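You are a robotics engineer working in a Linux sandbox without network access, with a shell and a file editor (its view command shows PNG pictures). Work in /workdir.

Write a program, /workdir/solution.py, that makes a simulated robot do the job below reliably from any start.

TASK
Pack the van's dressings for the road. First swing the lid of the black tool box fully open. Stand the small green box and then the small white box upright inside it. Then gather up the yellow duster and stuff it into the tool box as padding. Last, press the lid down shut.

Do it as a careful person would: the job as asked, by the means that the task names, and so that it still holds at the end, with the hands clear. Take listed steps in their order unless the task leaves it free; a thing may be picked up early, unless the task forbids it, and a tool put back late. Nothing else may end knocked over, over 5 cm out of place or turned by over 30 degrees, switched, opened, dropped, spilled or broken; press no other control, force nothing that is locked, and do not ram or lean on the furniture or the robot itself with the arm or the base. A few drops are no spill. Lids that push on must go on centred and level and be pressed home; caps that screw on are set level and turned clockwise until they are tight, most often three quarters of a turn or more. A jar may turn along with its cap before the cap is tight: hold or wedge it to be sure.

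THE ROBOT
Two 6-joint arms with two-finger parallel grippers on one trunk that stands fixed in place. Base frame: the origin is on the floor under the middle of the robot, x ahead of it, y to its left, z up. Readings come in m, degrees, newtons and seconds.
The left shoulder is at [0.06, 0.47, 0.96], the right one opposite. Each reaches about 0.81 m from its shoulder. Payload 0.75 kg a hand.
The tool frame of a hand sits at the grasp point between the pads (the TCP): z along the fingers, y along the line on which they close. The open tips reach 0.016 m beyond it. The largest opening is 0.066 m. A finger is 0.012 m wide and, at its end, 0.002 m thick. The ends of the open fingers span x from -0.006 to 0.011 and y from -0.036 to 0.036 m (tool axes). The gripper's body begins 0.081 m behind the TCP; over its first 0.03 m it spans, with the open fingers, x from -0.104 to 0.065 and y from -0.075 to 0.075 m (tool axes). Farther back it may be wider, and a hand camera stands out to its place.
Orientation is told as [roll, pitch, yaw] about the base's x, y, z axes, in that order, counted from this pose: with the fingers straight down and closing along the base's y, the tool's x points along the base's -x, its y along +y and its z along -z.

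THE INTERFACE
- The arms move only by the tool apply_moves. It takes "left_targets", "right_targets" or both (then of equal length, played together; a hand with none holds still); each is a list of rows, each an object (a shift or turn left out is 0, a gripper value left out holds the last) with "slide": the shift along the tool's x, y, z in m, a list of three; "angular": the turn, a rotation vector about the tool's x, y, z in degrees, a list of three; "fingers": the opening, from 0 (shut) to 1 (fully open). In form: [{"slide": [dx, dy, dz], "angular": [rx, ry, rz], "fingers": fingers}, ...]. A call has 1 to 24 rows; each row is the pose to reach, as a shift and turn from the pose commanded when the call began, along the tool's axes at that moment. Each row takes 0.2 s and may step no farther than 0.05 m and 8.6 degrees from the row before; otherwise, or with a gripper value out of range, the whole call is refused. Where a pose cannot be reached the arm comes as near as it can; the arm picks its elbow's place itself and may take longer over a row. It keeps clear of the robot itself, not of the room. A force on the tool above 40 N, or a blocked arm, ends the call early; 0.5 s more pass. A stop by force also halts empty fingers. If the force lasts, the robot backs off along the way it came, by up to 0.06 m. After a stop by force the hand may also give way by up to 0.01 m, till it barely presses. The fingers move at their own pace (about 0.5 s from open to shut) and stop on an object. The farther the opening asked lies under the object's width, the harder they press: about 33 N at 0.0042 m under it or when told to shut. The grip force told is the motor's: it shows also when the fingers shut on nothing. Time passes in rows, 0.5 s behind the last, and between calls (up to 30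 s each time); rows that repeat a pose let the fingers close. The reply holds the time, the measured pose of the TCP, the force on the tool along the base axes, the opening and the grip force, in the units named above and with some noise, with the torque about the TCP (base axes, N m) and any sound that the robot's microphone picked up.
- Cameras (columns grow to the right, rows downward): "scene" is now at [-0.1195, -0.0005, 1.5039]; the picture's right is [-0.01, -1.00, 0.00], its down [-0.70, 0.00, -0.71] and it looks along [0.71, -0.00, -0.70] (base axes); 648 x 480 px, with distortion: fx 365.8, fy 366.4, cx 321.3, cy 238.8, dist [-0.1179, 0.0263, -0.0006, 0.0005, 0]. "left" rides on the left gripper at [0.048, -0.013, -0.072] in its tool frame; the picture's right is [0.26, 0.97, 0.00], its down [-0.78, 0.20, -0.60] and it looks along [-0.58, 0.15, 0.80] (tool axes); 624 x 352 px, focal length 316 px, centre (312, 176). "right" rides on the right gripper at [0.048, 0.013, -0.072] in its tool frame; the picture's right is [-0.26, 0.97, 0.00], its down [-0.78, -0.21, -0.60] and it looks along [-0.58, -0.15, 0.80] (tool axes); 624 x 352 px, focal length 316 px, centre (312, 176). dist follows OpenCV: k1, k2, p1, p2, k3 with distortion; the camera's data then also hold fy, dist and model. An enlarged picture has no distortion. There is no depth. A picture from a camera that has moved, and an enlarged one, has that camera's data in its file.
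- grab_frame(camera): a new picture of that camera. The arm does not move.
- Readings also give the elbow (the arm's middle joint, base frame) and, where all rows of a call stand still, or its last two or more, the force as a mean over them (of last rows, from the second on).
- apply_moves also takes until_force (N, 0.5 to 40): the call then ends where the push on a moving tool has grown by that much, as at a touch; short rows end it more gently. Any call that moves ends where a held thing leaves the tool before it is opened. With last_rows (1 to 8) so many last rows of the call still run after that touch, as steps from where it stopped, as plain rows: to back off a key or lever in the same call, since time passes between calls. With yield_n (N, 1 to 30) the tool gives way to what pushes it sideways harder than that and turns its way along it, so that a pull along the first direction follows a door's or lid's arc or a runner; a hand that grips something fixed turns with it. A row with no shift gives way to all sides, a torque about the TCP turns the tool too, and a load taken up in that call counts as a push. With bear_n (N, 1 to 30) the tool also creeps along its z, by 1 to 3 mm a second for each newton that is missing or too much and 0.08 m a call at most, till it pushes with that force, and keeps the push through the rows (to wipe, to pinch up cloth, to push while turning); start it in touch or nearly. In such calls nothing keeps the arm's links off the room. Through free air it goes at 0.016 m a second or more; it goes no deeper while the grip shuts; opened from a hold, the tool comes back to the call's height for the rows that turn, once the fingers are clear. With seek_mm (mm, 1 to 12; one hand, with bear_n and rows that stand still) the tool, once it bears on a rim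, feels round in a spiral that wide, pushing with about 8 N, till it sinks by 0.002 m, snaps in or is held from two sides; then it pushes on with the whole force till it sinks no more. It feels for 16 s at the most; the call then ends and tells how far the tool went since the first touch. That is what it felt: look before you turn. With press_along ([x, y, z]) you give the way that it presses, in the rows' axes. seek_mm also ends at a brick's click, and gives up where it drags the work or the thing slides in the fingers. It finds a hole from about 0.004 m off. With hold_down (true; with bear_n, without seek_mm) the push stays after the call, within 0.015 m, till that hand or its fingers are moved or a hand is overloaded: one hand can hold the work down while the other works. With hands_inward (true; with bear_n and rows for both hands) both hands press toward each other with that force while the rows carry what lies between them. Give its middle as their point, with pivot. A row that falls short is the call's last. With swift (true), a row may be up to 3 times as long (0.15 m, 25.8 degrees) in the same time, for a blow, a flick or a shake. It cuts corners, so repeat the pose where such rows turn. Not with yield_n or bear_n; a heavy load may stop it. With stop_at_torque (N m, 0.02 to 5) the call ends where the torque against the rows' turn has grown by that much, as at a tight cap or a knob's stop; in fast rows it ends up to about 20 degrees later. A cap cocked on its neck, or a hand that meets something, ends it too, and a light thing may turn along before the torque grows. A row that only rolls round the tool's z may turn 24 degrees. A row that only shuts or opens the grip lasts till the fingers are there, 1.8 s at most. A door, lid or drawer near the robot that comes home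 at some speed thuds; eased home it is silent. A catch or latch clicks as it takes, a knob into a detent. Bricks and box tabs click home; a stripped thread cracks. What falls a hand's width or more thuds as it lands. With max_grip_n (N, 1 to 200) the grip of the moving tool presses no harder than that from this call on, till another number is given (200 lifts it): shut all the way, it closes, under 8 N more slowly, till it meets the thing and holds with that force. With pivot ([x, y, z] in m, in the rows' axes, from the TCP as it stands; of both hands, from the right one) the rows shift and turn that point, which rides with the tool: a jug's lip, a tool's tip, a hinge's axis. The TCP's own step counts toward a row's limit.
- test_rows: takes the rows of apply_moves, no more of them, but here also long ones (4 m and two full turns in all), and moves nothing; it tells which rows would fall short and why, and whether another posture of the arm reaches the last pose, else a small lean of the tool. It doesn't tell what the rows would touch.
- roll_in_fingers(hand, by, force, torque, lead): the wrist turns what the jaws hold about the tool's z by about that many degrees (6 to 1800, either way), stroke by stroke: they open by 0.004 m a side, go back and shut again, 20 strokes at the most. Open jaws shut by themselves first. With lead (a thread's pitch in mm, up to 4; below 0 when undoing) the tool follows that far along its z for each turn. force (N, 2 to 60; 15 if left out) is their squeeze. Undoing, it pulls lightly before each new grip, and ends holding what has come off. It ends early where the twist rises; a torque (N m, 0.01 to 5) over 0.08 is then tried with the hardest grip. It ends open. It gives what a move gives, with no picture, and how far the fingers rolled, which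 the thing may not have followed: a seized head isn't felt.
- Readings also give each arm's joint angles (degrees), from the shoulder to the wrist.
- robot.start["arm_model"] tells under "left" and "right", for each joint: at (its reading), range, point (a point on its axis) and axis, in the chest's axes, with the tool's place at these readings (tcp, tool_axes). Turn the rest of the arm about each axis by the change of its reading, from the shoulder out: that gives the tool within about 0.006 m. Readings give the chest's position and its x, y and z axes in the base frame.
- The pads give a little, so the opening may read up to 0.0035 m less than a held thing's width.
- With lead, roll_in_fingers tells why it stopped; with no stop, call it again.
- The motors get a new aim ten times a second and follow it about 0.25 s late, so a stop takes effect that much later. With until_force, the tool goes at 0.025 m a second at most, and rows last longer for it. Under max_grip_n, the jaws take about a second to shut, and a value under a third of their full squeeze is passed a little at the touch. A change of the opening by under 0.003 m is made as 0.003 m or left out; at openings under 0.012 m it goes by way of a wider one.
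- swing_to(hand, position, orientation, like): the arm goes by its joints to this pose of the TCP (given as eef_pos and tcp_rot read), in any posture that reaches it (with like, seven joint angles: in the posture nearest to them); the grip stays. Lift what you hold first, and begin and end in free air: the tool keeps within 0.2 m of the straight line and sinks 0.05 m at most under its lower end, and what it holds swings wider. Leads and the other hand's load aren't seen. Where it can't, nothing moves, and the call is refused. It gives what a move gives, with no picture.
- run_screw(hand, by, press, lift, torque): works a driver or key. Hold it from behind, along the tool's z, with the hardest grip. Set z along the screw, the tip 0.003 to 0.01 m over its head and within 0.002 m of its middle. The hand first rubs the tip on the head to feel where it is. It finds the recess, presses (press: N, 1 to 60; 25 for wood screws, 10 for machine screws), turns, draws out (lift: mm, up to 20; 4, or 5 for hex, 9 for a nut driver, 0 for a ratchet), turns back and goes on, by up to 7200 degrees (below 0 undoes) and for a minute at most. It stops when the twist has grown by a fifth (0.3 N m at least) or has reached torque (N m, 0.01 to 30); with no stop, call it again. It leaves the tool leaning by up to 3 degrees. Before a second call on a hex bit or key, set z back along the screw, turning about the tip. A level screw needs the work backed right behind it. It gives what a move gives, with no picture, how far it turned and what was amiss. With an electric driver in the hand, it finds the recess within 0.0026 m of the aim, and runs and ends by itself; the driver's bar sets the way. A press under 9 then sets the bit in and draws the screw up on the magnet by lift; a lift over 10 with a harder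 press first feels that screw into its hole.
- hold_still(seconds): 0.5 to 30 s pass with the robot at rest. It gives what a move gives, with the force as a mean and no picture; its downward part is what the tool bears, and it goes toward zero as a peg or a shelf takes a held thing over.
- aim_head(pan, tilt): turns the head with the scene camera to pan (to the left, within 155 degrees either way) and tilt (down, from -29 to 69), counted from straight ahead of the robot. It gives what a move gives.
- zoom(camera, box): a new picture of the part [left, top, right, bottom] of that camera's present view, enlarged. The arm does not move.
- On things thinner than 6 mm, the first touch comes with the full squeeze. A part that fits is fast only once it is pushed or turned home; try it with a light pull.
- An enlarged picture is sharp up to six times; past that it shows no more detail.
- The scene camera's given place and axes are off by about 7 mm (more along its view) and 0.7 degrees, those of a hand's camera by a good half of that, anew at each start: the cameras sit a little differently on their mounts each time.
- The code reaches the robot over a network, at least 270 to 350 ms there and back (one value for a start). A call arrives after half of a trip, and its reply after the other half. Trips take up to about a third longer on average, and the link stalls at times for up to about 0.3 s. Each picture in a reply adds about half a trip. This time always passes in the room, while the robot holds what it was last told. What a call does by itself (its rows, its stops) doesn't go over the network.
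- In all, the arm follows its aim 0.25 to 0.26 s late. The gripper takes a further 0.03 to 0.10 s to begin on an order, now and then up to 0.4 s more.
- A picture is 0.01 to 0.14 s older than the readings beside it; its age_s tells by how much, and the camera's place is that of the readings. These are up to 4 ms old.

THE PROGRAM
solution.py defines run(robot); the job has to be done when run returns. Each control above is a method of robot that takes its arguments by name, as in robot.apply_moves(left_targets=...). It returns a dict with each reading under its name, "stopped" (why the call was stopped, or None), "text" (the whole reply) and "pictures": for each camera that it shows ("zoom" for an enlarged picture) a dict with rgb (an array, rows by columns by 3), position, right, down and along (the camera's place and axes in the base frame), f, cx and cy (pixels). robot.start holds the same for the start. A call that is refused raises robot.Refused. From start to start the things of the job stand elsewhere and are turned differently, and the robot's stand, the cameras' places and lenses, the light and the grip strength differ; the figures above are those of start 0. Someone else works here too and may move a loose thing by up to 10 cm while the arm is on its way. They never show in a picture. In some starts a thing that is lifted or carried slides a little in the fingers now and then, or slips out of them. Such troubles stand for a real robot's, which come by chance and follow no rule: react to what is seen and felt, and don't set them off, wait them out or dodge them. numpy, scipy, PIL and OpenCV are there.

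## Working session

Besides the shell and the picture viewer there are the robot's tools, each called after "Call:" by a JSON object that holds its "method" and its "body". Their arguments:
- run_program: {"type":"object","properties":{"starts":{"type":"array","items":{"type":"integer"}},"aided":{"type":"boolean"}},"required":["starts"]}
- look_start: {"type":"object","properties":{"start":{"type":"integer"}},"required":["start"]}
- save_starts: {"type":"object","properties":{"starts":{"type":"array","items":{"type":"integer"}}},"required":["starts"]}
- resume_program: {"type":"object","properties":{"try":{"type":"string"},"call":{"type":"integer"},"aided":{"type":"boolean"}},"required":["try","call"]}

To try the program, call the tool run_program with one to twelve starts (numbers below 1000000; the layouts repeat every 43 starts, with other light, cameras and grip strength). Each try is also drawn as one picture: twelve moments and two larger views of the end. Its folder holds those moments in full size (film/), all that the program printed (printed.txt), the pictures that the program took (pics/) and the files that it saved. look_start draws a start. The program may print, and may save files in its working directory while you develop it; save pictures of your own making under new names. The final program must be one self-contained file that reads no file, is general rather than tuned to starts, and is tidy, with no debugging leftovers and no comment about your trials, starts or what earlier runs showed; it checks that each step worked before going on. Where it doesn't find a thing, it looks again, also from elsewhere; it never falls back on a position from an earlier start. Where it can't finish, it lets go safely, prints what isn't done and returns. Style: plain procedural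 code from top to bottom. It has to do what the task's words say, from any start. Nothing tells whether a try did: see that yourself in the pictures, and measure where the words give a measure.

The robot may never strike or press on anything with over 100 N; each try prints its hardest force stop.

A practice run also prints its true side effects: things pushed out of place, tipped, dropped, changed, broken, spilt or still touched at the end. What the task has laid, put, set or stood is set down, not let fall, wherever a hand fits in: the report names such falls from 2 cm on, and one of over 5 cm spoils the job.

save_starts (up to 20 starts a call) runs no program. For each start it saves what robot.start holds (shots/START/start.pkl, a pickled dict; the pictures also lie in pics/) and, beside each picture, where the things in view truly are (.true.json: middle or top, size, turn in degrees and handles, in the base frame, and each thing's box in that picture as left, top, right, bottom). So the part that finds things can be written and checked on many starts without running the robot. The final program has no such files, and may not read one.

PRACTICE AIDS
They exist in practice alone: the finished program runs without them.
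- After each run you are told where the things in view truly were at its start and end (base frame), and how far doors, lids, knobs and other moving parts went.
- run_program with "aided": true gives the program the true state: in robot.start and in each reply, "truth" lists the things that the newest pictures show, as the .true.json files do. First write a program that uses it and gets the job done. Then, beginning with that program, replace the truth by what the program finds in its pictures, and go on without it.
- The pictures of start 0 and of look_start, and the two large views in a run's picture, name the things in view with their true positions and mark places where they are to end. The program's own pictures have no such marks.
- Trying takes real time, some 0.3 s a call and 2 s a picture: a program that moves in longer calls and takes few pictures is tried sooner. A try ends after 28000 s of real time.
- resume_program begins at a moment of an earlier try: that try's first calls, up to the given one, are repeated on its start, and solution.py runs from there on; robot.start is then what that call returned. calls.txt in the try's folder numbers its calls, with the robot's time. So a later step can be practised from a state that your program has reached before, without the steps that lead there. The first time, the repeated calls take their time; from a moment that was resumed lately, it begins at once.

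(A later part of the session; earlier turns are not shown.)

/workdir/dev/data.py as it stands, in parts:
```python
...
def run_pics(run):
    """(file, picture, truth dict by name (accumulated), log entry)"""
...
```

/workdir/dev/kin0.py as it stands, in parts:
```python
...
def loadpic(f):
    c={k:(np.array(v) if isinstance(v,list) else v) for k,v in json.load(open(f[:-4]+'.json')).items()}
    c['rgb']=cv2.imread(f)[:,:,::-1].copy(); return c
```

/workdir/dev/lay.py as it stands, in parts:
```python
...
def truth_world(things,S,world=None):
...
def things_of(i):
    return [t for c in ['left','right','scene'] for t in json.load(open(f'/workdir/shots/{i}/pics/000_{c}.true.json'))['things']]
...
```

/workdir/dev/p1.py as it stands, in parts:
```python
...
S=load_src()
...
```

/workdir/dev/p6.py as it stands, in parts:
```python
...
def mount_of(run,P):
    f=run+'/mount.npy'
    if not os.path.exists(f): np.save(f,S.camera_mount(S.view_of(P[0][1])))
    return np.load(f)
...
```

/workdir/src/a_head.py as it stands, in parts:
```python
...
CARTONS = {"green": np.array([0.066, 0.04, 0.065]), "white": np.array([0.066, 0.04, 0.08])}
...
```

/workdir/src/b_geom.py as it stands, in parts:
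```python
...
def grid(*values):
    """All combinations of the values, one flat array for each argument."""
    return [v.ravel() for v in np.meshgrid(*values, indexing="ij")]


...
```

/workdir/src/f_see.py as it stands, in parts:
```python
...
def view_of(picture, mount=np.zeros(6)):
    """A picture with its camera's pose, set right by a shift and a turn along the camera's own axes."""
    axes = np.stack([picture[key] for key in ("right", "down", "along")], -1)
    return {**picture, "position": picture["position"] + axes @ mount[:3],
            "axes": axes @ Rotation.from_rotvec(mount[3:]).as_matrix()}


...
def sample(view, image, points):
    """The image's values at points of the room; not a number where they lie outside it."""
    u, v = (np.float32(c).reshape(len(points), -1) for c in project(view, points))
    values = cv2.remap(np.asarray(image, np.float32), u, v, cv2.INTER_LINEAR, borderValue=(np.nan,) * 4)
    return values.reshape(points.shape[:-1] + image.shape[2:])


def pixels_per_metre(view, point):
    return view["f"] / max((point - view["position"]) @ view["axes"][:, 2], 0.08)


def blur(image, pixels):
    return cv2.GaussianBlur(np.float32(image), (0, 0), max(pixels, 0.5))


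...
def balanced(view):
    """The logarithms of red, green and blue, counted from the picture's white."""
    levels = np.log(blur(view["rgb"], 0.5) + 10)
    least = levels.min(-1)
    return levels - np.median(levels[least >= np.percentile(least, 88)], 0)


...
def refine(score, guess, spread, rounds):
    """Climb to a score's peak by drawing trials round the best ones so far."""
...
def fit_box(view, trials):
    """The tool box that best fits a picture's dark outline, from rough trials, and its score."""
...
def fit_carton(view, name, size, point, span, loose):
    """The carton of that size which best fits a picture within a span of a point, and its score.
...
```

```bash
cd /workdir; cat src/f_see.py
```

```text
# ---------------------------------------------------------------- measuring in pictures

EDGE_FACES = np.array([(a * np.eye(3)[i - 2], b * np.eye(3)[i - 1])
                       for i in range(3) for a in (-1, 1) for b in (-1, 1)])
EDGE_WAYS = np.repeat(np.eye(3), 4, 0)


def view_of(picture, mount=np.zeros(6)):
    """A picture with its camera's pose, set right by a shift and a turn along the camera's own axes."""
    axes = np.stack([picture[key] for key in ("right", "down", "along")], -1)
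    return {**picture, "position": picture["position"] + axes @ mount[:3],
            "axes": axes @ Rotation.from_rotvec(mount[3:]).as_matrix()}


def project(view, points):
    x, y, z = np.moveaxis((np.float32(points) - np.float32(view["position"])) @ np.float32(view["axes"]), -1, 0)
    x, y = x / np.maximum(z, 0.01), y / np.maximum(z, 0.01)
    if "dist" in view:
        k1, k2, p1, p2 = map(float, view["dist"][:4])
        r = x * x + y * y
        bulge = 1 + r * (k1 + r * k2) + 2 * (p1 * y + p2 * x)
        x, y = x * bulge + p2 * r, y * bulge + p1 * r
    return float(view["cx"]) + float(view["f"]) * x, float(view["cy"]) + float(view.get("fy", view["f"])) * y


def sample(view, image, points):
    """The image's values at points of the room; not a number where they lie outside it."""
    u, v = (np.float32(c).reshape(len(points), -1) for c in project(view, points))
    values = cv2.remap(np.asarray(image, np.float32), u, v, cv2.INTER_LINEAR, borderValue=(np.nan,) * 4)
    return values.reshape(points.shape[:-1] + image.shape[2:])


def pixels_per_metre(view, point):
    return view["f"] / max((point - view["position"]) @ view["axes"][:, 2], 0.08)


def blur(image, pixels):
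    return cv2.GaussianBlur(np.float32(image), (0, 0), max(pixels, 0.5))


def wipe(image, pixels):
    """The image without its dark specks and lines of up to that radius."""
    return cv2.morphologyEx(image, cv2.MORPH_CLOSE,
                            cv2.getStructuringElement(cv2.MORPH_ELLIPSE, (2 * max(round(pixels), 1) + 1,) * 2))


def balanced(view):
    """The logarithms of red, green and blue, counted from the picture's white."""
    levels = np.log(blur(view["rgb"], 0.5) + 10)
    least = levels.min(-1)
    return levels - np.median(levels[least >= np.percentile(least, 88)], 0)


def unlike_black(view):
    """An image that is 0 on black things and 1 on light, blue or green ones."""
    levels = balanced(view)
    colour = np.maximum(blur(levels[..., 1:].max(-1) - levels[..., 0], 1) - 0.08, 0)
    return wipe(np.clip((levels.max(-1) + 4 * colour + 1.05) / 0.7, 0, 1), 2)


def pale_yellow(view):
    red, green, blue = np.moveaxis(blur(balanced(view), 1), -1, 0)
    return (np.abs(red - green - 0.04) < 0.1) & (np.abs(green - blue - 0.58) < 0.28) & (green > -1.6)


def edge_points(view, cuboids, reach, radius=0.0, count=12):
    """For rows of cuboids with rounded edges: points just inside and just outside each edge,
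    each edge's apparent length, and how many of its two faces are turned to the camera."""
    centres, frames, half = cuboids
    first, second = EDGE_FACES[:, 0], EDGE_FACES[:, 1]
    radius = np.reshape(radius, (-1, 1))
    middles, ways = (first + second) * (half - radius), EDGE_WAYS * half
    eye = (view["position"] - centres)[:, None] @ frames - middles
    a, b = (eye * first).sum(-1, keepdims=True), (eye * second).sum(-1, keepdims=True)
    outward = np.sign(a) * (a * second - b * first) / np.hypot(a, b)
    to_room = np.swapaxes(frames, -1, -2)
    runs = np.float32(np.linspace(-0.85, 0.85, count)[:, None] * (ways @ to_room)[:, :, None])
    inner, outer = (runs + np.float32(centres[:, None] + (middles + (radius + s) * outward) @ to_room)[:, :, None]
                    for s in (-reach, reach))
    lengths = 2 * ways.sum(-1) * np.hypot(a, b)[..., 0] / np.linalg.norm(eye, axis=-1)
    return inner, outer, lengths, (a[..., 0] > 0) * 1 + (b[..., 0] > 0)


def first_hit(view, cuboids, points):
    """What part of the way to each point a ray from the camera goes before it meets the cuboid."""
    centres, frames, half = (np.float32(part) for part in cuboids)
    eye = (np.float32(view["position"]) - centres)[..., None, :] @ frames
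    rays = (np.float32(points) - np.float32(view["position"])).reshape(len(points), -1, 3) @ frames + 1e-9
    middle, span = -eye / rays, half / np.abs(rays)
    enter, leave = (functools.reduce(pick, np.moveaxis(middle + s * span, -1, 0))
                    for pick, s in ((np.maximum, -1), (np.minimum, 1)))
    return np.where((enter < leave) & (leave > 0), enter, np.inf).reshape(points.shape[:-1])


def outline_score(view, image, cuboids, reach, radius=0.0, count=12, beside=None):
    """The length of outline along which the image rises outwards, less a part of the rest."""
    inner, outer, lengths, faces = edge_points(view, cuboids, reach, radius, count)
    support = np.nan_to_num(sample(view, image, outer) - sample(view, image, inner) - 0.2)
    if beside is not None:
        support *= np.isinf(first_hit(view, (*beside[:2], beside[2] + 0.006), outer))
    return (support.mean(-1) * lengths * (faces == 1)).sum(-1)


def peaks(trials, scores, apart, count):
    """The best trials that differ from each other."""
    found = []
    for _ in range(count):
        found.append(trials[np.argmax(scores)])
        scores = np.where(np.all(np.abs(trials - found[-1]) < apart, -1), -np.inf, scores)
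    return found


def refine(score, guess, spread, rounds):
    """Climb to a score's peak by drawing trials round the best ones so far."""
    rng = np.random.default_rng(0)
    shape = np.diag(spread) ** 2
    for _ in range(rounds):
        trials = rng.multivariate_normal(guess, shape, 160)
        best = trials[np.argsort(-score(trials))[:16]]
        shape = 0.3 * shape + 0.7 * (best - guess).T @ (best - guess) / len(best)
        guess = best.mean(0)
    return guess, score(guess[None])[0]


def mount_score(view, image, reach, mounts):
    """How well the deck's outline fits a picture if the camera is off by each of these shifts and turns."""
    undo = view["axes"] @ Rotation.from_rotvec(-mounts[:, 3:]).as_matrix() @ view["axes"].T
    centres = view["position"] + apply(undo, DECK_MIDDLE - view["position"] - mounts[:, :3] @ view["axes"].T)
    return (outline_score(view, image, (centres, undo, DECK_HALF), reach, count=60)
            - 0.002 * ((mounts / MOUNT_ERROR) ** 2).sum(-1))


def camera_mount(view):
    """How the scene camera is off its given pose, from the robot's own deck."""
    mount = np.zeros(6)
    for reach, spread in ((0.012, 1), (0.003, 0.5)):
        image = blur(unlike_black(view), 0.6 * reach * pixels_per_metre(view, DECK_MIDDLE))
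        mount = refine(functools.partial(mount_score, view, image, reach), mount, spread * MOUNT_ERROR, 25)[0]
    return mount


def table_back(view):
    """The x of the table's far edge, where its light top ends."""
    x, y = np.meshgrid(np.arange(0.15, 1.0, 0.001), np.arange(-0.45, 0.7, 0.01), indexing="ij")
    levels = sample(view, balanced(view)[..., 1], np.stack([x, y, 0 * x + TABLE_Z], -1))
    light = np.nan_to_num(np.clip((levels + 1.3) / 0.8, 0, 1))
    top = ndimage.uniform_filter1d(light, 301, 0, mode="constant", origin=150)
    fall = np.maximum(light[:-8] - light[8:], 0) * top[:-8] ** 8
    return x[4 + np.argmax(blur(fall, 2).sum(1)), 0]


def box_cuboids(trials):
    """Tub and lid of tool boxes given as rows of (x, y, yaw, lid angle)."""
    feet = np.column_stack([trials[:, :2], np.full(len(trials), TABLE_Z)])
    frames = turn(2, trials[:, 2])
    lids = frames @ turn(0, -trials[:, 3])
    tub, lid = (np.array([*(BOX_HALF + 0.0015), height / 2]) for height in (BOX_HEIGHT, LID_DEPTH + 0.003))
    return ((feet + UP * tub[2], frames, tub),
            (feet + apply(frames, HINGE) + apply(lids, [0, -HINGE[1], lid[2]]), lids, lid))


def box_score(view, image, reach, trials):
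    tub, lid = box_cuboids(trials)
    rise = EDGE_FACES[:, :, 2].sum(-1)
    return (outline_score(view, image, tub, reach, 0.014 * (rise <= 0), beside=lid)
            + outline_score(view, image, lid, reach, 0.012 * (rise >= 0), beside=tub)
            - np.abs(trials[:, 3] - np.clip(trials[:, 3], 0, LID_OPEN + 0.05)))


def fit_box(view, trials):
    """The tool box that best fits a picture's dark outline, from rough trials, and its score."""
    scale = pixels_per_metre(view, np.array([*trials[:, :2].mean(0), TABLE_Z + BOX_HEIGHT]))
    rough, fair, fine = (functools.partial(box_score, view, blur(unlike_black(view), 0.6 * reach * scale), reach)
                         for reach in (0.022, 0.008, 0.003))
    scores = np.concatenate([rough(part) for part in np.array_split(trials, len(trials) // 2000 + 1)])
    spread = np.array([0.015, 0.015, 0.08, 0.1])
    fits = [refine(fair, guess, spread, 7) for guess in peaks(trials, scores, 5 * spread, 5)]
    return refine(fine, max(fits, key=lambda fit: fit[1])[0], 0.25 * spread, 12)


def carton_images(view, name, scale):
    """The picture with its print wiped off and the named carton's marks as a fourth colour,
    and how much the surroundings of each place look like that carton."""
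    levels = balanced(view)
    plain = wipe(levels, 0.002 * scale)
    red, green, blue = np.moveaxis(levels, -1, 0)
    paint = np.clip((np.minimum(green - red, 2 * (green - blue)) - 0.2) / 0.2, 0, 1) * (green > -2.1)
    paper = (plain[..., 1] > -1.1) & (np.ptp(plain, axis=-1) < 0.25)
    ink = np.clip((plain[..., 1] - green - 0.05) / 0.2, 0, 1) * paper
    near_paint, near_ink = np.minimum(3 * blur(paint, 0.008 * scale), 1), np.minimum(9 * blur(ink, 0.005 * scale), 1)
    if name == "green":
        near_ink *= np.minimum(3 * blur(near_paint, 0.01 * scale), 1)
        return np.dstack([plain, paint]), np.maximum(near_paint, near_ink)
    return np.dstack([plain, ink]), near_ink * blur(paper, 0.002 * scale) - near_paint


def carton_cuboids(size, trials):
    """Cartons given as rows of (x, y, z, yaw, lean about x, lean about y)."""
    return trials[:, :3], turn(0, trials[:, 4]) @ turn(1, trials[:, 5]) @ turn(2, trials[:, 3]), size / 2


def carton_likeness(view, likeness, size, trials):
    centres, frames, half = carton_cuboids(size, trials)
    inside = 0.7 * half * np.array(list(itertools.product((-1, 0, 1), repeat=3)))
    return np.nan_to_num(sample(view, likeness, centres[:, None] + inside @ np.swapaxes(frames, -1, -2))).mean(-1)


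def carton_score(view, plain, likeness, size, reach, trials):
    """How well cartons' edges and faces match a picture; parts behind dark things count a little."""
    inner, outer, lengths, faces = edge_points(view, carton_cuboids(size, trials), reach)
    inner, outer = (sample(view, plain, points).reshape(-1, 12, 3, 4, 4).mean(-2) for points in (inner, outer))
    step = np.tanh(np.abs(outer - inner)[..., :3].mean(-1) / 0.12) - outer[..., 3] * (faces == 1)[..., None]
    hidden = ~(inner[..., 1] > -1.7) | np.isnan(step)
    weights = lengths * (faces > 0)
    edges = (np.where(hidden, 0.3, step).mean(-1) * weights).sum(-1) / weights.sum(-1)
    afloat = trials[:, 2] - size[2] / 2 - ground(trials[:, 0])
    doubt = (afloat / 0.1) ** 2 + (trials[:, 4:] ** 2).sum(-1)
    return 0.5 * edges + 0.5 * carton_likeness(view, likeness, size, trials) - doubt


def fit_carton(view, name, size, point, span, loose):
    """The carton of that size which best fits a picture within a span of a point, and its score.
    A loose fit lets it lean and float, as it seems to do for a hand's camera."""
    scale = pixels_per_metre(view, point)
    plain, likeness = carton_images(view, name, scale)
    rough, fine = (functools.partial(carton_score, view, blur(plain, 0.5 * reach * scale), likeness, size, reach)
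                   for reach in (0.004, 0.0016))
    x, y = grid(*(np.arange(middle - span, middle + span, 0.01) for middle in point[:2]))
    places = np.column_stack([x, y, ground(x) + size[2] / 2, 0 * x, 0 * x, 0 * x])
    x, y, yaw = grid(np.linspace(-0.018, 0.018, 7), np.linspace(-0.018, 0.018, 7), rad(np.arange(0, 180, 15)))
    trials = np.vstack([place + np.column_stack([x, y, 0 * x, yaw, 0 * x, 0 * x])
                        for place in peaks(places, carton_likeness(view, likeness, size, places), 0.03, 4)])
    spread = np.array([0.004, 0.004, 0.006 * loose, 0.1, 0.04 * loose, 0.04 * loose])
    guesses = peaks(trials, rough(trials), [0.008, 0.008, 0.02, 0.3, 1, 1], 5)
    fit, score = max((refine(fine, guess, spread, 10) for guess in guesses), key=lambda fit: fit[1])
    top = fit[:3] + carton_cuboids(size, fit[None])[1][0, :, 2] * size[2] / 2
    return {"centre": top - UP * size[2] / 2, "axes": turn(2, fit[3]), "size": size}, score


# ---------------------------------------------------------------- looking

def look(job, camera):
    picture = call(job, "grab_frame", camera=camera)["pictures"][camera]
    return view_of(picture, job["mount"] * (camera == "scene"))


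def zoom_on(job, point, span):
    """An enlarged scene picture round a point, which spans about that length from top to bottom."""
    whole = np.array(job["view"]["rgb"].shape[1::-1])
    half = whole / 2 * min(span * pixels_per_metre(job["view"], point) / whole[1], 1)
    middle = np.clip(project(job["view"], point), half, whole - half)
    reply = call(job, "zoom", camera="scene", box=[round(v) for v in (*(middle - half), *(middle + half))])
    return view_of(reply["pictures"]["zoom"], job["mount"])


def find_box(job):
    """Search the whole table for the tool box, turning the head if it is not in sight."""
    for pan, tilt in ((0, 50), (0, 42), (20, 50), (-20, 50)):
        call(job, "aim_head", pan=pan, tilt=tilt)
        view = job["view"] = look(job, "scene")
        job["back"] = table_back(view)
        trials = np.stack(grid(job["back"] - np.arange(0.06, 0.34, 0.03), np.arange(-0.45, 0.6, 0.03), HEADINGS,
                               [0, LID_POISED, LID_OPEN]), -1)
        dark = sample(view, blur(unlike_black(view), 12), box_cuboids(trials)[0][0]) < 0.7
        fit, score = fit_box(view, trials[dark]) if dark.any() else (None, 0)
        if score > 0.2:
            job["box"], job["lid"] = fit[:3], fit[3]
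            return
    raise Failed("the tool box is not in sight")


def see_box(job):
    """Measure the tool box and its lid anew; True if both are where they were thought to be."""
    before = np.array([*job["box"], job["lid"]])
    near = np.linspace(-0.12, 0.12, 9)
    trials = np.stack(grid(before[0] + near, before[1] + near, before[2] + rad([-30, -15, 0, 15, 30]),
                           rad(np.arange(0, 106, 15))), -1)
    fit, score = fit_box(zoom_on(job, box_point(job["box"], 0.15 * UP), 0.68), trials)
    if score > 0.1:
        job["box"], job["lid"] = fit[:3], fit[3]
    else:
        find_box(job)
    return np.all(np.abs([*job["box"], job["lid"]] - before) < [0.015, 0.015, rad(6), rad(12)])


def hidden_by_box(job, view, points):
    tub, lid = box_cuboids(np.array([[*job["box"], job["lid"]]]))
    return np.minimum(first_hit(view, tub, points), first_hit(view, lid, points)) < 1


def table_places(job):
    return [np.array([job["back"] - TABLE_DEPTH / 2, y, TABLE_Z + 0.04]) for y in (-0.3, 0.1, 0.5)]


def spot_carton(job, name):
    """Look for a carton with the scene camera, first where it was last seen. True if it is plain to see."""
    last = [job["cartons"][name]["centre"]] if name in job["cartons"] else []
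    best = 0.45
    for point in last + table_places(job) + [DECK_MIDDLE + (0.1, 0, 0.04)]:
        carton, score = fit_carton(zoom_on(job, point, 0.36), name, CARTONS[name], point, 0.24, loose=False)
        if score > best:
            job["cartons"][name], best = carton, score
        if score > 0.7:
            return True
    return False


def see_carton(job, name, side, point):
    """Measure a carton near a point with a hand's camera. None unless it is seen to stand there."""
    carton, score = fit_carton(look(job, side), name, CARTONS[name], point, 0.15, loose=True)
    return carton if score > 0.65 else None


def find_duster(job):
    """The middle of what lies of the duster on the table or the deck, or None."""
    view = look(job, "scene")
    x, y = np.meshgrid(np.arange(0, job["back"], 0.005), np.arange(-0.6, 0.9, 0.005), indexing="ij")
    points = np.stack([x, y, ground(x)], -1)
    borne = (x > job["back"] - TABLE_DEPTH) | (x < DECK_MIDDLE[0] + DECK_HALF[0])
    cloth = (sample(view, pale_yellow(view), points) > 0.5) & borne & ~hidden_by_box(job, view, points)
    labels, count = ndimage.label(ndimage.binary_opening(cloth, iterations=2))
    patch = max((points[labels == k + 1] for k in range(count)), key=len, default=[])
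    if len(patch) < 100:
        return None
    return patch[np.argmin(np.linalg.norm(patch - patch.mean(0), axis=-1))]


def survey(job):
    call(job, "aim_head", pan=0, tilt=68)
    job["mount"] = camera_mount(look(job, "scene"))
    find_box(job)
    see_box(job)
    job["box_stood"] = job["box"].copy()
    for name in CARTONS:
        spot_carton(job, name)
```

```bash
cd /workdir; cat src/g_steps.py; cat dev/mk.sh dev/dbg.py dev/aided.py
```

```text
# ---------------------------------------------------------------- the steps

def attempts(job, count, what):
    """Count the tries at a step; later ones choose their poses with more variety."""
    for attempt in range(count):
        job["variety"] = 0.003 * attempt
        yield attempt
    raise Failed(what)


def park(job, side, lid_angles=()):
    """Send an arm home, clear of the lid also at angles to which it may have swung."""
    blocks = obstacles(job) + [b for angle in lid_angles for b in lid_blocks(job["box"], angle)]
    if stride(job[side]["q"], HOME) > 0.01 and not travel(job, side, HOME, blocks):
        travel(job, side, HOME, blocks)


def approach(job, plan, opening, **options):
    """Bring the plan's arm to its first pose, with the other arm out of the way."""
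    if plan["room"] < 0:
        return False
    side = plan["side"]
    park(job, "left" if side == "right" else "right")
    if abs(opening - job[side]["opening"]) > 0.002:
        set_fingers(job, side, opening)
    return travel(job, side, joints_for(side, *plan["poses"][0]), **options) and settle(job, side)


def open_lid(job):
    for attempt in attempts(job, 5, "the lid is not fully open"):
        if job["lid"] > rad(102):
            return
        if job["lid"] < rad(85):
            plan = plan_lid_push(job, np.linspace(job["lid"], rad(86 + 3 * attempt), 3))
            if approach(job, plan, 0.0):
                slide_through(job, plan["side"], plan["poses"][1:], 0.014)
                slide_through(job, plan["side"], plan["poses"][::-1], 0.035)
                park(job, plan["side"], [rad(87), LID_OPEN])
        else:
            distance = min(0.2 * (LID_OPEN - job["lid"]) + 0.005, job["box"][0] - job["box_stood"][0] + 0.04)
            if distance < 0.004:
                return
            plan = plan_box_drag(job, distance)
            if approach(job, plan, 0.0):
                slide_through(job, plan["side"], plan["poses"][1:], 0.008)
                back = shifted(plan["poses"][-1], (0.035, 0, 0))
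                slide_through(job, plan["side"], [back, shifted(back, 0.06 * UP)])
                job["box"][0] -= distance
        for side in SHOULDER:
            park(job, side)
        see_box(job)


def holds_carton(job, side):
    return 0.033 < grip_width(job, side) < 0.047


def pick_pose(carton, pick):
    return grip_poses(carton_top(carton), carton["axes"], pick["point"], pick["axes"])


def take_carton(job, name, pick):
    """Look at the carton from close by, grip it and lift it a little."""
    side = pick["side"]
    pose = pick_pose(job["cartons"][name], pick)
    if not approach(job, {**pick, "poses": [shifted(pose, own=LOOK)]}, pick["opening"]):
        return False
    planned = pose
    if not see_carton(job, name, side):
        return False
    pose = pick_pose(job["cartons"][name], pick)
    if np.linalg.norm(pose[0] - planned[0]) > 0.02 or Rotation.from_matrix(pose[1].T @ planned[1]).magnitude() > rad(15):
        return False
    if slide_through(job, side, [shifted(pose, own=(0, 0, -0.04))]) and settle(job, side) \
            and slide_through(job, side, [pose], 0.008) and settle(job, side):
        set_fingers(job, side, 0.0, max_grip_n=12)
        if holds_carton(job, side) and slide_through(job, side, [shifted(pose, 0.04 * UP)]):
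            return holds_carton(job, side)
    set_fingers(job, side, pick["opening"])
    slide_through(job, side, [shifted(pose, own=(0, 0, -0.06))])
    return False


def stand_carton(job, name, plan):
    """Carry the held carton to its place, set it down by feel, let go and rise."""
    side, pick = plan["side"], plan["pick"]
    balls = carton_balls(CARTONS[name])
    balls[:, :3] = (balls[:, :3] - UP * CARTONS[name][2] / 2 - pick["point"]) @ pick["held"]
    load = {"balls": balls, "hangs": False}
    pose = plan["poses"][-1]
    if not (approach(job, plan, 0.0, blocks=obstacles(job, [name]), load=load, pace=0.025)
            and slide_through(job, side, [shifted(pose, 0.035 * UP)]) and settle(job, side)
            and slide_through(job, side, [shifted(pose, 0.014 * UP)])):
        return False
    for _ in range(3):
        slide_through(job, side, [shifted(pose, -0.012 * UP)], 0.005, until_force=6)
        if pose_now(job, side)[0][2] < pose[0][2] + 0.008:
            break
    set_fingers(job, side, RELEASE)
    job["cartons"][name] = plan["carton"]
    slide_through(job, side, plan["poses"][1::-1])
    return True


def pack_carton(job, name):
    for _ in attempts(job, 8, f"the {name} box does not stand in the tool box"):
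        find_carton(job, name)
        plan = plan_transfer(job, name)
        if plan["room"] < 0 or not take_carton(job, name, plan["pick"]) or not stand_carton(job, name, plan):
            continue
        if see_carton(job, name, plan["side"]) and stands_in_box(job, name):
            return


def stands_in_box(job, name):
    return np.all(np.abs(in_box_frame(job["box"], job["cartons"][name]["centre"])[:2]) < BOX_HALF)


CLOTH = {"balls": np.array([(0, 0, -0.06, 0.035), (0, 0, -0.12, 0.04), (0, 0, -0.18, 0.035)]), "hangs": True}


def holds_cloth(job, side):
    return grip_width(job, side) > 0.0008


def take_duster(job, side, point, force):
    """Press the open fingertips on the cloth, pinch up a fold and lift it till it hangs."""
    plan = plan_duster_lift(job, side, point)
    if not approach(job, plan, WIDEST):
        return False
    above, touch = plan["poses"][:2]
    slide_through(job, side, [shifted(touch, 0.008 * UP)])
    if point[2] > TABLE_Z - 0.01:
        send(job, side, [job[side]["sent"]] * 10, bear_n=force)
        job[side]["opening"] = 0.0
        send(job, side, [job[side]["sent"]] * 7, bear_n=force, max_grip_n=200)
        take_over(job, side)
    else:
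        set_fingers(job, side, 0.0, max_grip_n=200)
    if holds_cloth(job, side):
        return slide_through(job, side, plan["poses"][2:], 0.02) and holds_cloth(job, side)
    slide_through(job, side, [above])
    return False


def lower_duster(job, plan):
    side = plan["side"]
    if not approach(job, plan, 0.0, load=CLOTH, pace=0.025) or not holds_cloth(job, side):
        return False
    call(job, "hold_still", seconds=1)
    slide_through(job, side, plan["poses"][1:], 0.012)
    set_fingers(job, side, 0.04)
    slide_through(job, side, plan["poses"][-2:0:-1], 0.015)
    return True


def pack_duster(job):
    for attempt in attempts(job, 6, "the duster is not in the tool box"):
        for side in SHOULDER:
            park(job, side)
        see_box(job)
        point = find_duster(job)
        if point is None:
            return
        if take_duster(job, "left", point, 16 + 4 * attempt):
            plan = plan_duster_drop(job, "left")
            lower_duster(job, plan)
            call(job, "grab_frame", camera="left")


def lower_lid(job, attempt):
    """Push the lid past its balance; where no finger fits behind it, draw it that far first."""
    push = plan_lid_push(job, np.linspace(job["lid"], min(rad(52), job["lid"] - rad(15)), 4))
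    pinch = plan_lid_pinch(job, np.linspace(job["lid"], LID_POISED - rad(2 * attempt), 3))
    if push["room"] > 0.015 or job["lid"] < rad(80) or push["room"] > pinch["room"]:
        if approach(job, push, 0.0):
            slide_through(job, push["side"], push["poses"][1:], 0.016)
            job["lid"] = 0.0
    elif approach(job, pinch, RELEASE):
        side, poses = pinch["side"], pinch["poses"]
        slide_through(job, side, poses[1:2], 0.015)
        settle(job, side)
        set_fingers(job, side, 0.0, max_grip_n=6)
        slide_through(job, side, poses[2:-1], 0.014)
        settle(job, side)
        set_fingers(job, side, 0.036)
        slide_through(job, side, poses[-1:])
        job["lid"] = LID_POISED


def press_lid(job, force):
    plan = plan_lid_press(job)
    if not approach(job, plan, 0.0):
        return False
    side, (above, touch) = plan["side"], plan["poses"]
    slide_through(job, side, [shifted(touch, 0.004 * UP)], 0.012)
    send(job, side, [job[side]["sent"]] * 18, bear_n=force, press_along=(-touch[1][2]).tolist())
    take_over(job, side)
    slide_through(job, side, [above])
    return job["clicked"]


def shut_lid(job):
    job["clicked"], force = False, 18
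    for attempt in attempts(job, 7, "the lid is not pressed shut"):
        for side in SHOULDER:
            park(job, side)
        see_box(job)
        if job["lid"] > rad(25):
            lower_lid(job, attempt)
        elif press_lid(job, force):
            return
        else:
            force = 30


def run(robot):
    job = {"robot": robot, "reply": robot.start, "left": {"opening": WIDEST}, "right": {"opening": WIDEST},
           "cartons": {}, "clicked": False, "variety": 0.0, "random": np.random.default_rng(0)}
    try:
        for side in SHOULDER:
            take_over(job, side)
        survey(job)
        open_lid(job)
        job["end"] = choose_end(job)
        for name in CARTONS:
            pack_carton(job, name)
        pack_duster(job)
        shut_lid(job)
    except Failed as failure:
        print("Not done:", failure)
    for side in SHOULDER:
        park(job, side)
    see_box(job)
#!/bin/bash
cd /workdir; cat src/[a-e]_*.py src/g_*.py dev/dbg.py dev/aided.py "$@" > solution.py


# ---- development only
import pickle, time
_LOG = []
_call = call
def call(job, control, **arguments):
    r = _call(job, control, **arguments)
    d = {k: v for k, v in r.items() if k != 'pictures'}
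    side = arguments.get('hand') or ('left' if 'left_targets' in arguments else 'right' if 'right_targets' in arguments else None)
    d.update(tag=control, side=side, args={k: v for k, v in arguments.items() if 'targets' not in k},
             want={s: job[s].get('q') for s in ('left', 'right')}, slack={s: job[s].get('slack') for s in ('left', 'right')},
             trim={s: job[s].get('trim') for s in ('left', 'right')}, note=list(_NOTES), cpu=time.process_time(),
             rows=len(arguments.get(f'{side}_targets', [])),
             world=pickle.loads(pickle.dumps({k: job.get(k) for k in ('box', 'lid', 'cartons', 'back')})))
    _NOTES.clear()
    _LOG.append(d)
    pickle.dump(_LOG, open('log.pkl', 'wb'))
    if 'truth' in r: job['truth'] = r['truth']
    return r
_NOTES = []
def note(*a):
    _NOTES.append(' '.join(str(np.round(x, 3)) if isinstance(x, (float, np.ndarray, np.floating)) else str(x) for x in a))
def use_truth(job):
    T = {}
    for t in job.get('truth') or job['robot'].start['truth']:
        if t['name'] == 'tool box' and 'centre' not in t: continue
        T[t['name']] = t
    if 'tool box' in T: b = T['tool box']; job['box'] = np.array([b['centre'][0], b['centre'][1], rad(b['yaw'])])
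    if 'tool box lid' in T: job['lid'] = rad(T['tool box lid']['now'])
    if 'van duster' in T and 'back' not in job: job['back'] = T['van duster']['centre'][0] + 0.182
    for n, k in (('green', 'bandage box'), ('white', 'gauze box')):
        if k in T: job['cartons'][n] = {'centre': np.array(T[k]['centre']), 'axes': turn(2, rad(T[k]['yaw'])), 'size': CARTONS[n]}
    return T

# ---- aided stand-ins for perception
def project(c, P):
    d = np.asarray(P, float) - c['position']; z = d @ c['along']; x = d @ c['right'] / z; y = d @ c['down'] / z
    if 'dist' in c:
        k1, k2, p1, p2, k3 = c['dist']; r2 = x * x + y * y; g = 1 + k1 * r2 + k2 * r2 * r2
        x, y = x * g, y * g
    return np.stack([c['cx'] + c['f'] * x, c['cy'] + c.get('fy', c['f']) * y], -1)
def zoom_on(job, P, half):
    u, v = project(job['view'], P)
    return call(job, 'zoom', camera='scene', box=[int(max(u - half * 1.35, 0)), int(max(v - half, 0)), int(min(u + half * 1.35, 648)), int(min(v + half, 480))])['pictures']['zoom']
def survey(job):
    call(job, 'aim_head', pan=0, tilt=68); call(job, 'grab_frame', camera='scene')
    call(job, 'aim_head', pan=0, tilt=50)
    job['view'] = call(job, 'grab_frame', camera='scene')['pictures']['scene']
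    job['truth'] = job['truth'] + [t for t in job['robot'].start['truth'] if t['name'] not in [u['name'] for u in job['truth']]]
    use_truth(job); job['box_stood'] = job['box'].copy()
    see_box(job)
def see_box(job):
    zoom_on(job, box_point(job['box'], [0, 0, .13]), 125)
    c = job['cartons']; job['cartons'] = {}; use_truth(job); job['cartons'] = c
def truth_carton(job, name):
    k = {'green': 'bandage box', 'white': 'gauze box'}[name]
    for t in job['truth']:
        if t['name'] == k:
            if t['tilt'] > 20: raise Failed('tipped ' + name)
            old = job['cartons'].get(name); yaw = rad(t['yaw'])
            if old is not None and turn(2, yaw)[:, 0] @ old['axes'][:, 0] < 0: yaw += np.pi
            job['cartons'][name] = {'centre': np.array(t['centre']), 'axes': turn(2, yaw), 'size': CARTONS[name]}
            return True
    return False
def see_carton(job, name, side):
    call(job, 'grab_frame', camera=side); return truth_carton(job, name) or True
def find_carton(job, name):
    zoom_on(job, job['cartons'][name]['centre'], 70); truth_carton(job, name)
def find_duster(job):
    job['view'] = call(job, 'grab_frame', camera='scene')['pictures']['scene']
    T = [t for t in job['truth'] if t['name'] == 'van duster']
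    if not T: return None
    note(T[0])
    c = np.array(T[0]['centre'])
    if np.all(np.abs(in_box_frame(job['box'], c)[:2]) < BOX_HALF): return None
    return np.array([c[0], c[1], TABLE_Z])
def _wrap(name):
    f = globals()[name]
    def g(job, *a, **k):
        t = time.process_time(); r = f(job, *a, **k)
        if isinstance(r, dict): note(name, *[x for x in a if isinstance(x, str)], r.get('side'), 'room', r['room'], 'pick', r.get('pick', {}).get('room'), 'cpu %.1f' % (time.process_time() - t))
        elif not (name == 'travel' and r): note(name, '->', r)
        return r
    globals()[name] = g
for _n in 'plan_lid_push plan_lid_pinch plan_lid_press plan_box_drag plan_duster_lift choose_end take_carton stand_carton take_duster lower_duster press_lid travel'.split(): _wrap(_n)
_take = take_carton
def take_carton(job, name, pick):
    note('TAKE', name, pick['side'], 'room', pick['room']); return _take(job, name, pick)
_stand = stand_carton
def stand_carton(job, name, plan):
    note('STAND', name, 'room', plan['room'], plan['carton']['centre']); return _stand(job, name, plan)
```

```bash
cd /workdir; cat dev/data.py dev/p1.py dev/p6.py dev/p10.py dev/p12.py dev/p13.py dev/showlog.py dev/lay.py; ls runs; ls dev
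```

```text
import glob,pickle,json,os,numpy as np
from kin0 import loadpic
def run_pics(run):
    """(file, picture, truth dict by name (accumulated), log entry)"""
    L=pickle.load(open(run+'/log.pkl','rb'))
    fs=[f for f in sorted(glob.glob(run+'/pics/*.png')) if '/000_' not in f]
    last={}
    for e in L:
        last={k:v for k,v in {**last,**e}.items() if k.startswith(('left_','right_'))}; e.update(last)
    es=[e for e in L if e['tag'] in('zoom','grab_frame')]
    T={}; out=[]
    for f,e in zip(fs,es):
        now={t['name']:t for t in e.get('truth',[]) if 'centre' in t}
        T={**T,**now}
        out.append((f,loadpic(f),dict(T),now,e))
    return out
from data import *; from lay import *; import cv2,time
S=load_src()
def draw(view,im,centre,frame,half,col=(255,0,0)):
    for (a,b),w in zip(S.EDGE_FACES,S.EDGE_WAYS):
        P=centre+((a+b)*half+np.linspace(-1,1,20)[:,None]*w*half)@frame.T
        u,v=S.project(view,P); cv2.polylines(im,[np.int32(np.stack([u,v],-1)*16)],False,col,1,cv2.LINE_AA,4)
if __name__=='__main__':
  # back-project deck edges with the nominal camera
  for run in sorted(glob.glob('/workdir/runs/01[23]_*')):
    f,c,T,now,e=run_pics(run)[0]; v=S.view_of(c); im=S.unlike_black(v)
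    X,Y=np.meshgrid(np.arange(-.45,.35,.001),np.arange(-.8,.8,.001),indexing='ij')
    top=S.sample(v,im,np.stack([X,Y,0*X+.833],-1))
    px=np.nanmean(top[:,950:1100],1)+np.nanmean(top[:,500:650],1); d=px[4:]-px[:-4]; xs=X[2:-2,0]
    py=np.nanmean(top[560:610],0); dy=py[4:]-py[:-4]; ys=Y[0,2:-2]
    d=np.nan_to_num(d);dy=np.nan_to_num(dy)
    print(run[-8:],c['f'],'front',xs[(xs>.1)&(xs<.23)][np.argmax(d[(xs>.1)&(xs<.23)])].round(3),'back',xs[xs<0][np.argmin(d[xs<0])].round(3),ys[ys>.57][np.argmax(dy[ys>.57])].round(3),ys[ys<-.57][np.argmin(dy[ys<-.57])].round(3))
from p1 import *
import sys
def mount_of(run,P):
    f=run+'/mount.npy'
    if not os.path.exists(f): np.save(f,S.camera_mount(S.view_of(P[0][1])))
    return np.load(f)
def places(x0,x1,y0,y1,z):
    x,y=S.grid(np.arange(x0,x1,.01),np.arange(y0,y1,.01)); return np.stack([x,y,0*x+z],-1)
def crop(v,im,P,half,size=220):
    u,w=map(int,S.project(v,P)); u=np.clip(u,0,im.shape[1]); w=np.clip(w,0,im.shape[0])
    return cv2.resize(cv2.copyMakeBorder(im,half,half,half,half,0)[w:w+2*half,u:u+2*half],(size,size),interpolation=cv2.INTER_AREA)
def sheet(ims,cols,name='s1'):
    ims=ims+[ims[0]*0]*(-len(ims)%cols)
    cv2.imwrite(f'../pics/{name}.png',np.vstack([np.hstack(ims[i:i+cols]) for i in range(0,len(ims),cols)])[:,:,::-1])
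if __name__=='__main__':
  ims=[];E=[]
  for run in sorted(glob.glob('/workdir/runs/013_*')):
    P=run_pics(run); m=mount_of(run,P); hands=0
    for f,c,T,now,e in P:
        w=truth_world(T.values(),S)
        if e['tag']=='zoom' and e['args']['box'][3]-e['args']['box'][1]<200: todo=list(S.CARTONS); v=S.view_of(c,m); hand=0
        elif e['args']['camera']=='right': todo=[list(S.CARTONS)[hands]]; hands+=1; v=S.view_of(c); hand=1
        else: continue
        for n in todo:
            k=w['cartons'][n]; cx,cy,cz=k['centre']; t=time.time()
            pl=places(cx-.12,cx+.12,cy-.12,cy+.12,cz) if hand else places(w['back']-.365,w['back'],-.55,-.05,cz)
            fit,sc=S.fit_carton(v,n,pl,hand)
            dy=(np.degrees(fit[3]-np.arctan2(k['axes'][1,0],k['axes'][0,0]))+90)%180-90
            print(run[-7:],f[-13:-4],n,((fit[:3]-k['centre'])*1e3).round(0),'%.0f'%dy,np.degrees(fit[4:]).round(0),'%.2f %.1fs'%(sc,time.time()-t))
            im=c['rgb'].copy(); cu=S.carton_cuboids(n,fit[None]); draw(v,im,cu[0][0],cu[1][0],cu[2])
            ims.append(crop(v,im,k['centre'],150 if hand else 80,190))
  sheet(ims,8)
from p6 import *
for i in range(int(sys.argv[1]),60,2):
    c=loadpic(f'/workdir/shots/{i}/pics/000_scene.png'); w=truth_world(things_of(i),S); v=S.view_of(c); t=time.time()
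    S.call=lambda *a,**k:{'pictures':{'scene':c}}
    job={'mount':np.zeros(6)}; sc=[]
    if not hasattr(S,'_fb'): S._fb=S.fit_box
    def fb(*a): r=S._fb(*a); sc.append(r[1]); return r
    S.fit_box=fb
    S.find_box(job); e=np.array([*job['box'],job['lid']])-[*w['box'],w['lid']]; e[2]=(e[2]+np.pi)%(2*np.pi)-np.pi
    d=S.find_duster(job); cs=[]
    for n in S.CARTONS:
        k,s=S.fit_carton(v,n,S.CARTONS[n],S.table_places(job)[0],.24,False); cs.append('%3.0f/%.2f'%(np.linalg.norm(k['centre']-w['cartons'][n]['centre'])*1e3,s))
    print('%2d'%i,'back %3.0f'%((job['back']-w['back'])*1e3),(e*[1e3,1e3,57.3,57.3]).round(0).astype(int),'%.2f'%sc[0],'duster',((d-w['duster'])[:2]*1e3).astype(int),*cs,flush=True)
from p6 import *
def load_items(pat='/workdir/runs/01[23]_*'):
  items=[]
  for run in sorted(glob.glob(pat)):
    P=run_pics(run); m=mount_of(run,P); seen=set()
    for f,c,T,now,e in P[1:]:
        if e['args']['camera']!='scene' or (e['tag']=='zoom' and e['args']['box'][3]-e['args']['box'][1]<200): continue
        w=truth_world(T.values(),S); tr=np.array([*w['box'],w['lid']]); key=(round(tr[3]*3),e['tag'])
        if key in seen: continue
        seen.add(key); items.append((f[-28:],S.view_of(c,m),tr))
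  return items
def evaluate(items,show=0):
    E=[]
    for f,v,tr in items:
        fit,sc=S.fit_box(v,tr+np.stack(S.grid([-.02,0,.02],[-.02,0,.02],[-.1,0,.1],np.radians(np.arange(0,110,15))-tr[3]),-1))
        E.append((fit-tr)*[1e3,1e3,57.3,57.3])
        if show>1 or show and np.any(np.abs(E[-1])>[6,6,2,4]): print('  ',f,'lid %.0f'%np.degrees(tr[3]),E[-1].round(1),'%.2f'%sc)
    print('mean',np.mean(E,0).round(1),'sd',np.std(E,0).round(1),'max',np.abs(E).max(0).round(1),flush=True)
if __name__=='__main__':
    items=load_items()
    evaluate(items,1)
from p6 import *
ims=[]
for i in (1,30,42,58):
    c=loadpic(f'/workdir/shots/{i}/pics/000_scene.png'); w=truth_world(things_of(i),S); v=S.view_of(c)
    b=S.table_back(v); print(i,b,w['back'])
    x,y=np.meshgrid(np.arange(.15,.9,.002),np.arange(-.6,.8,.002),indexing='ij')
    im=np.uint8(np.nan_to_num(S.sample(v,c['rgb'],np.stack([x,y,0*x+.88],-1))))
    im[int((b-.15)/.002),::3]=(255,0,0); im[int((w['back']-.15)/.002),::3]=(0,255,0); ims.append(im[::-1,::-1])
sheet(ims,2)
import pickle,sys,numpy as np
sys.path.insert(0,'/workdir/dev')
from lay import *
S=load_src('a','b')
L=pickle.load(open(sys.argv[1]+'/log.pkl','rb'))
a=int(sys.argv[2]) if len(sys.argv)>2 else 0; b=int(sys.argv[3]) if len(sys.argv)>3 else 10**6
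np.set_printoptions(precision=1,suppress=True,linewidth=200)
known=('eef_pos','tcp_rot','wrist_force','moment','grip_width','finger_force','joint angles','elbow','joints allow','chest','head pan','mean force')
last={}
def iv(v): return '['+' '.join('%d'%round(x) for x in v)+']'
for i,d in enumerate(L):
    ch=[]
    for t in d.get('truth',[]):
        n=t['name']
        if n=='tool box lid': v='%.1f'%t['now']
        elif n in('tool box','bandage box','gauze box') and 'centre' in t: v=iv(np.array(t['centre'])*1000)+'%d/%d'%(t['yaw'],t['tilt'])
        else: continue
        if last.get(n)!=v: ch.append({'tool box lid':'lid','tool box':'box','bandage box':'G','gauze box':'W'}[n]+v)
        last[n]=v
    if not a<=i+1<=b: continue
    for n in d['note']: print('   #',n)
    s=d['side']
    if 't' not in d or not s:
        print(i+1,d['tag'],d['args'].get('camera',''),*ch); continue
    q=np.radians(np.delete(d[s+'_joint angles'],2))*([1]*6 if s=='right' else [-1,1,1,-1,1,-1])
    e=(S.tool_pose(s,q)[0]-S.tool_pose(s,d['want'][s])[0])*1000
    extra=[l for l in d['text'].split('\n') if not l.startswith('t:') and not any(k in l for k in known)]
    print(i+1,d['tag'][:2],s[0],d['t'],iv(np.array(d[s+'_eef_pos'])*1000),'e',iv(e) if abs(e).max()<60 else '..','F',iv(d[s+'_wrist_force']),'g%.1f/%d'%(d[s+'_grip_width']*1000,d[s+'_finger_force']),*ch,*extra)
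import json,pickle,numpy as np
def truth_world(things,S,world=None):
    T={}
    for t in things:
        if t['name']=='tool box' and 'centre' not in t: continue
        T[t['name']]=t
    w=world if world is not None else {'cartons':{}}
    if 'tool box' in T: b=T['tool box']; w['box']=np.array([b['centre'][0],b['centre'][1],np.radians(b['yaw'])])
    if 'tool box lid' in T: w['lid']=np.radians(T['tool box lid']['now'])
    if 'van duster' in T and 'back' not in w: w['back']=T['van duster']['centre'][0]+0.182; w['duster']=np.array(T['van duster']['centre'])
    for n,k in (('green','bandage box'),('white','gauze box')):
        if k in T: w['cartons'][n]={'centre':np.array(T[k]['centre']),'axes':S.turn(2,np.radians(T[k]['yaw'])),'size':S.CARTONS[n]}
    return w
def things_of(i):
    return [t for c in ['left','right','scene'] for t in json.load(open(f'/workdir/shots/{i}/pics/000_{c}.true.json'))['things']]
def load_src(*names):
    import types,glob
    S=types.ModuleType('S')
    for f in sorted(glob.glob('/workdir/src/?_*.py')):
        if not names or f.split('/')[-1][0] in names: exec(compile(open(f).read(),f,'exec'),S.__dict__)
    return S
002_start1
005_start2
005_start30
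005_start6
006_start30
006_start6
007_start16
008_start19
009_start30
010_start19
011_start19
011_start2
011_start6
012_start19
012_start2
013_start0
013_start16
013_start23
013_start26
013_start30
013_start31
013_start33
013_start42
013_start6
013_start8
a.jpg
aided.py
base0.py
data.py
dbg.py
exp1.py
exp2.py
exp3.py
f1.py
f2.py
f3.py
kin0.py
lay.py
mk.sh
o1.txt
o2.txt
p1.py
p10.py
p11.py
p12.py
p13.py
p2.py
p3.py
p4.py
p5.py
p6.py
p7.py
p8.py
p9.py
s1.jpg
s2.jpg
s3.jpg
sheet.py
showlog.py
summ.py
t1.py
t2.py
t3.py
t4.py
t5.py
```

View /workdir/start0/pics/000_scene.png

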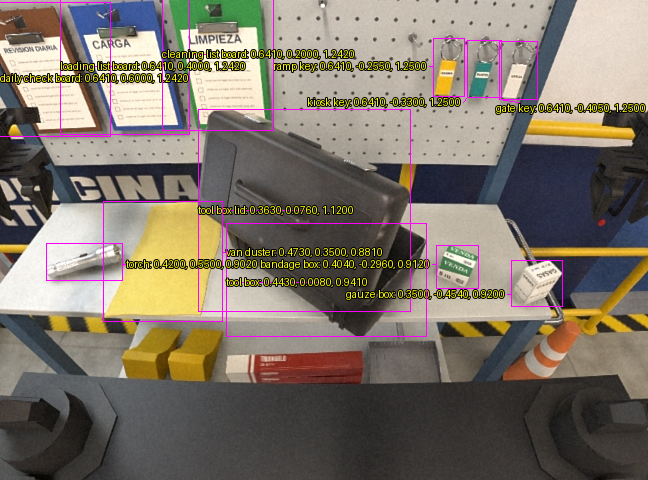

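```bash
cd /workdir/dev; cat > p14.py <<'E'
from p6 import *
from scipy import ndimage
def tb(view,mode):
    x, y = np.meshgrid(np.arange(0.15, 1.0, 0.001), np.arange(-0.45, 0.7, 0.01), indexing="ij")
    levels = S.sample(view, S.balanced(view)[..., 1], np.stack([x, y, 0 * x + .88], -1))
    light = np.nan_to_num(np.clip((levels + 1.3) / 0.8, 0, 1))
    top = ndimage.uniform_filter1d(light, 301, 0, mode="constant", origin=150)
    fall = np.maximum(light[:-8] - light[8:], 0) * top[:-8] ** 8
    if mode==0: return x[4 + np.argmax(S.blur(fall, 2).sum(1)), 0]
    if mode==1: return x[4 + np.argmax(S.blur(fall, 2)[:,:35].sum(1)), 0]
    if mode==2:
        n=365
        top=ndimage.uniform_filter1d(light,n,0,mode='constant')
        dark=1-light
        inside=top[n//2+10:-n//2-10]
        m=len(inside)
        beyond=ndimage.uniform_filter1d(dark,9,0)[n+15:n+15+m]
        before=ndimage.uniform_filter1d(dark,9,0)[5:5+m]
        sc=(inside**8*(beyond+before)).sum(1)
        return x[n+10+np.argmax(sc),0]
E=[]
items=[]
for i in range(60):
    c=loadpic(f'/workdir/shots/{i}/pics/000_scene.png'); w=truth_world(things_of(i),S); items.append((i,S.view_of(c),w['back']))
for run in sorted(glob.glob('/workdir/runs/01[23]_*')):
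    P=run_pics(run); m=mount_of(run,P); f,c,T,now,e=P[1]; items.append((run[-7:],S.view_of(c,m),truth_world(T.values(),S)['back']))
for mode in range(3):
    print(mode,[int(round((tb(v,mode)-b)*1e3)) for i,v,b in items])
E
python3 p14.py
```

```text
0 [9, 33, 3, 26, 3, 3, -4, 12, 6, 18, 14, 9, -6, 1, 31, -4, 5, 11, -9, -16, -13, -1, 21, -24, 17, 14, -22, 23, 16, 10, 29, -10, -8, 23, 5, 2, 26, 1, 7, 23, 38, 12, 25, 14, 21, 8, -3, 15, 14, 22, -15, 12, 4, 4, 10, 18, 8, -20, 36, 21, 5, 6, 3, 5, 2, 6, 3, 2, 6, 6, 2, 10]
1 [-4, 33, 2, -5, 4, 9, -7, 10, 9, 2, 14, 7, 5, -1, 22, -14, 4, 13, -9, -16, -15, -1, 20, -24, 17, 24, -21, 25, 18, 9, -4, -19, -26, 24, 5, -5, -3, -12, 6, -9, 40, -5, 0, 9, 20, 8, -12, 11, 4, 19, -8, 11, -5, 4, 11, 7, -4, -16, 2, 21, 6, 6, 6, 5, 2, 9, 2, 1, 6, 6, 4, 11]
2 [9, -26, 4, 28, 2, 0, -1, 13, 8, 19, -2, 16, -3, -25, 31, -3, 7, -20, 0, 14, -15, 0, 22, -22, 31, 22, -22, 26, 18, 16, 31, -9, -6, 25, -15, 6, 28, 1, 8, 25, 40, 16, 27, 15, -19, 10, -6, 19, 14, 25, -15, 0, 2, 13, 34, 19, 7, -19, 38, 22, 7, -9, 4, 6, -10, 8, 20, 1, -10, 7, 3, 12]
```

```bash
cd /workdir; python3 - <<'E'
import re
p='src/f_see.py'; s=open(p).read()
s=s.replace('np.arange(-0.45, 0.7, 0.01), indexing="ij")\n    levels = sample(view, balanced','np.arange(-0.45, -0.1, 0.01), indexing="ij")\n    levels = sample(view, balanced')
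s=s.replace('return x[4 + np.argmax(blur(fall, 2).sum(1)), 0]','return x[np.argmax(blur(fall, 2).sum(1)), 0]')
open(p,'w').write(s)
E
cd dev; cat > p15.py <<'E'
from p6 import *
import functools
def collect():
    out=[]
    for run in sorted(glob.glob('/workdir/runs/01[23]_*')):
        P=run_pics(run); cart=[];box=[]
        for f,c,T,now,e in P[1:]:
            if e['tag']!='zoom': continue
            w=truth_world(T.values(),S)
            if e['args']['box'][3]-e['args']['box'][1]<200:
                if not cart: cart=[(c,w)]
            elif not box: box=[(c,w)]
        out.append((run[-7:],P[0][1],cart,box))
    return out
D=collect()
def ev(cm):
    EB=[];EC=[]
    for name,c0,cart,box in D:
        m=cm(S.view_of(c0))
        for c,w in box:
            tr=np.array([*w['box'],w['lid']])
            fit,sc=S.fit_box(S.view_of(c,m),tr+np.stack(S.grid([-.02,0,.02],[-.02,0,.02],[-.1,0,.1],[0]),-1)); EB.append((fit-tr)*[1e3,1e3,57.3,57.3])
        for c,w in cart:
            for n in S.CARTONS:
                k,sc=S.fit_carton(S.view_of(c,m),n,S.CARTONS[n],w['cartons'][n]['centre'],.03,False)
                if sc>.7: EC.append((k['centre']-w['cartons'][n]['centre'])[:2]*1e3)
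    print('box',np.mean(EB,0).round(1),np.std(EB,0).round(1),'cartons',len(EC),np.mean(EC,0).round(1),np.std(EC,0).round(1),flush=True)
if __name__=='__main__':
    ev(S.camera_mount)
    def cm2(view):
        mount=np.zeros(6); lv=np.log(S.blur(view['rgb'],.5)+10); im=lv.max(-1)+1.2*np.ptp(lv,axis=-1)
        dark=np.nanmedian(S.sample(view,im,S.DECK_MIDDLE+np.stack(S.grid(np.linspace(.05,.19,8),np.linspace(-.35,.35,20),[0]),-1)))
        im=np.tanh(np.maximum(im-dark,0)/K)
        for reach, spread in ((0.012, 1), (0.003, 0.5)):
            image = S.blur(im, 0.6 * reach * S.pixels_per_metre(view, S.DECK_MIDDLE))
            mount = S.refine(functools.partial(S.mount_score, view, image, reach), mount, spread * S.MOUNT_ERROR, 25)[0]
        return mount
    for K in (.6,1.2,2.4): ev(cm2)
E
python3 p15.py
```

```text
box [-2.2  2.2  0.2 -0.4] [1.7 2.4 0.4 1.3] cartons 23 [-0.6  2.8] [1.2 1.3]
box [-0.8 -0.9  0.2 -0.1] [1.7 1.8 0.4 1.9] cartons 23 [ 0.9 -1.1] [1.6 2.1]
box [-1.6 -0.9  0.2 -0.4] [2.  1.4 0.4 1.9] cartons 23 [ 0.2 -0.5] [1.3 1.5]
box [-2.1 -0.5  0.3 -0.3] [2.3 1.3 0.5 1.2] cartons 23 [-0.3  0.3] [1.2 1.4]
```

```bash
cd /workdir/dev; cat > p16.py <<'E'
from p15 import *
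def cm2(view):
    mount=np.zeros(6); lv=S.balanced(view); im=(lv.max(-1)+A*np.ptp(lv,axis=-1))/K
    for reach, spread in ((0.012, 1), (0.003, 0.5)):
        image = S.blur(im, 0.6 * reach * S.pixels_per_metre(view, S.DECK_MIDDLE))
        mount = S.refine(functools.partial(S.mount_score, view, image, reach), mount, spread * S.MOUNT_ERROR, 25)[0]
    return mount
for A,K in ((1.2,2.4),(1,2),(1.2,4)): ev(cm2)
E
python3 p16.py
```

```text
box [-1.8  0.9  0.2 -0.4] [1.5 2.4 0.4 1.2] cartons 23 [-0.4  1.8] [1.  1.3]
box [-1.7  0.9  0.2 -0.3] [1.5 2.3 0.4 1.2] cartons 23 [-0.3  1.8] [1.  1.3]
box [-1.8  0.5  0.2 -0.4] [1.6 2.1 0.4 1.2] cartons 23 [-0.5  1.6] [1.1 1.4]
```

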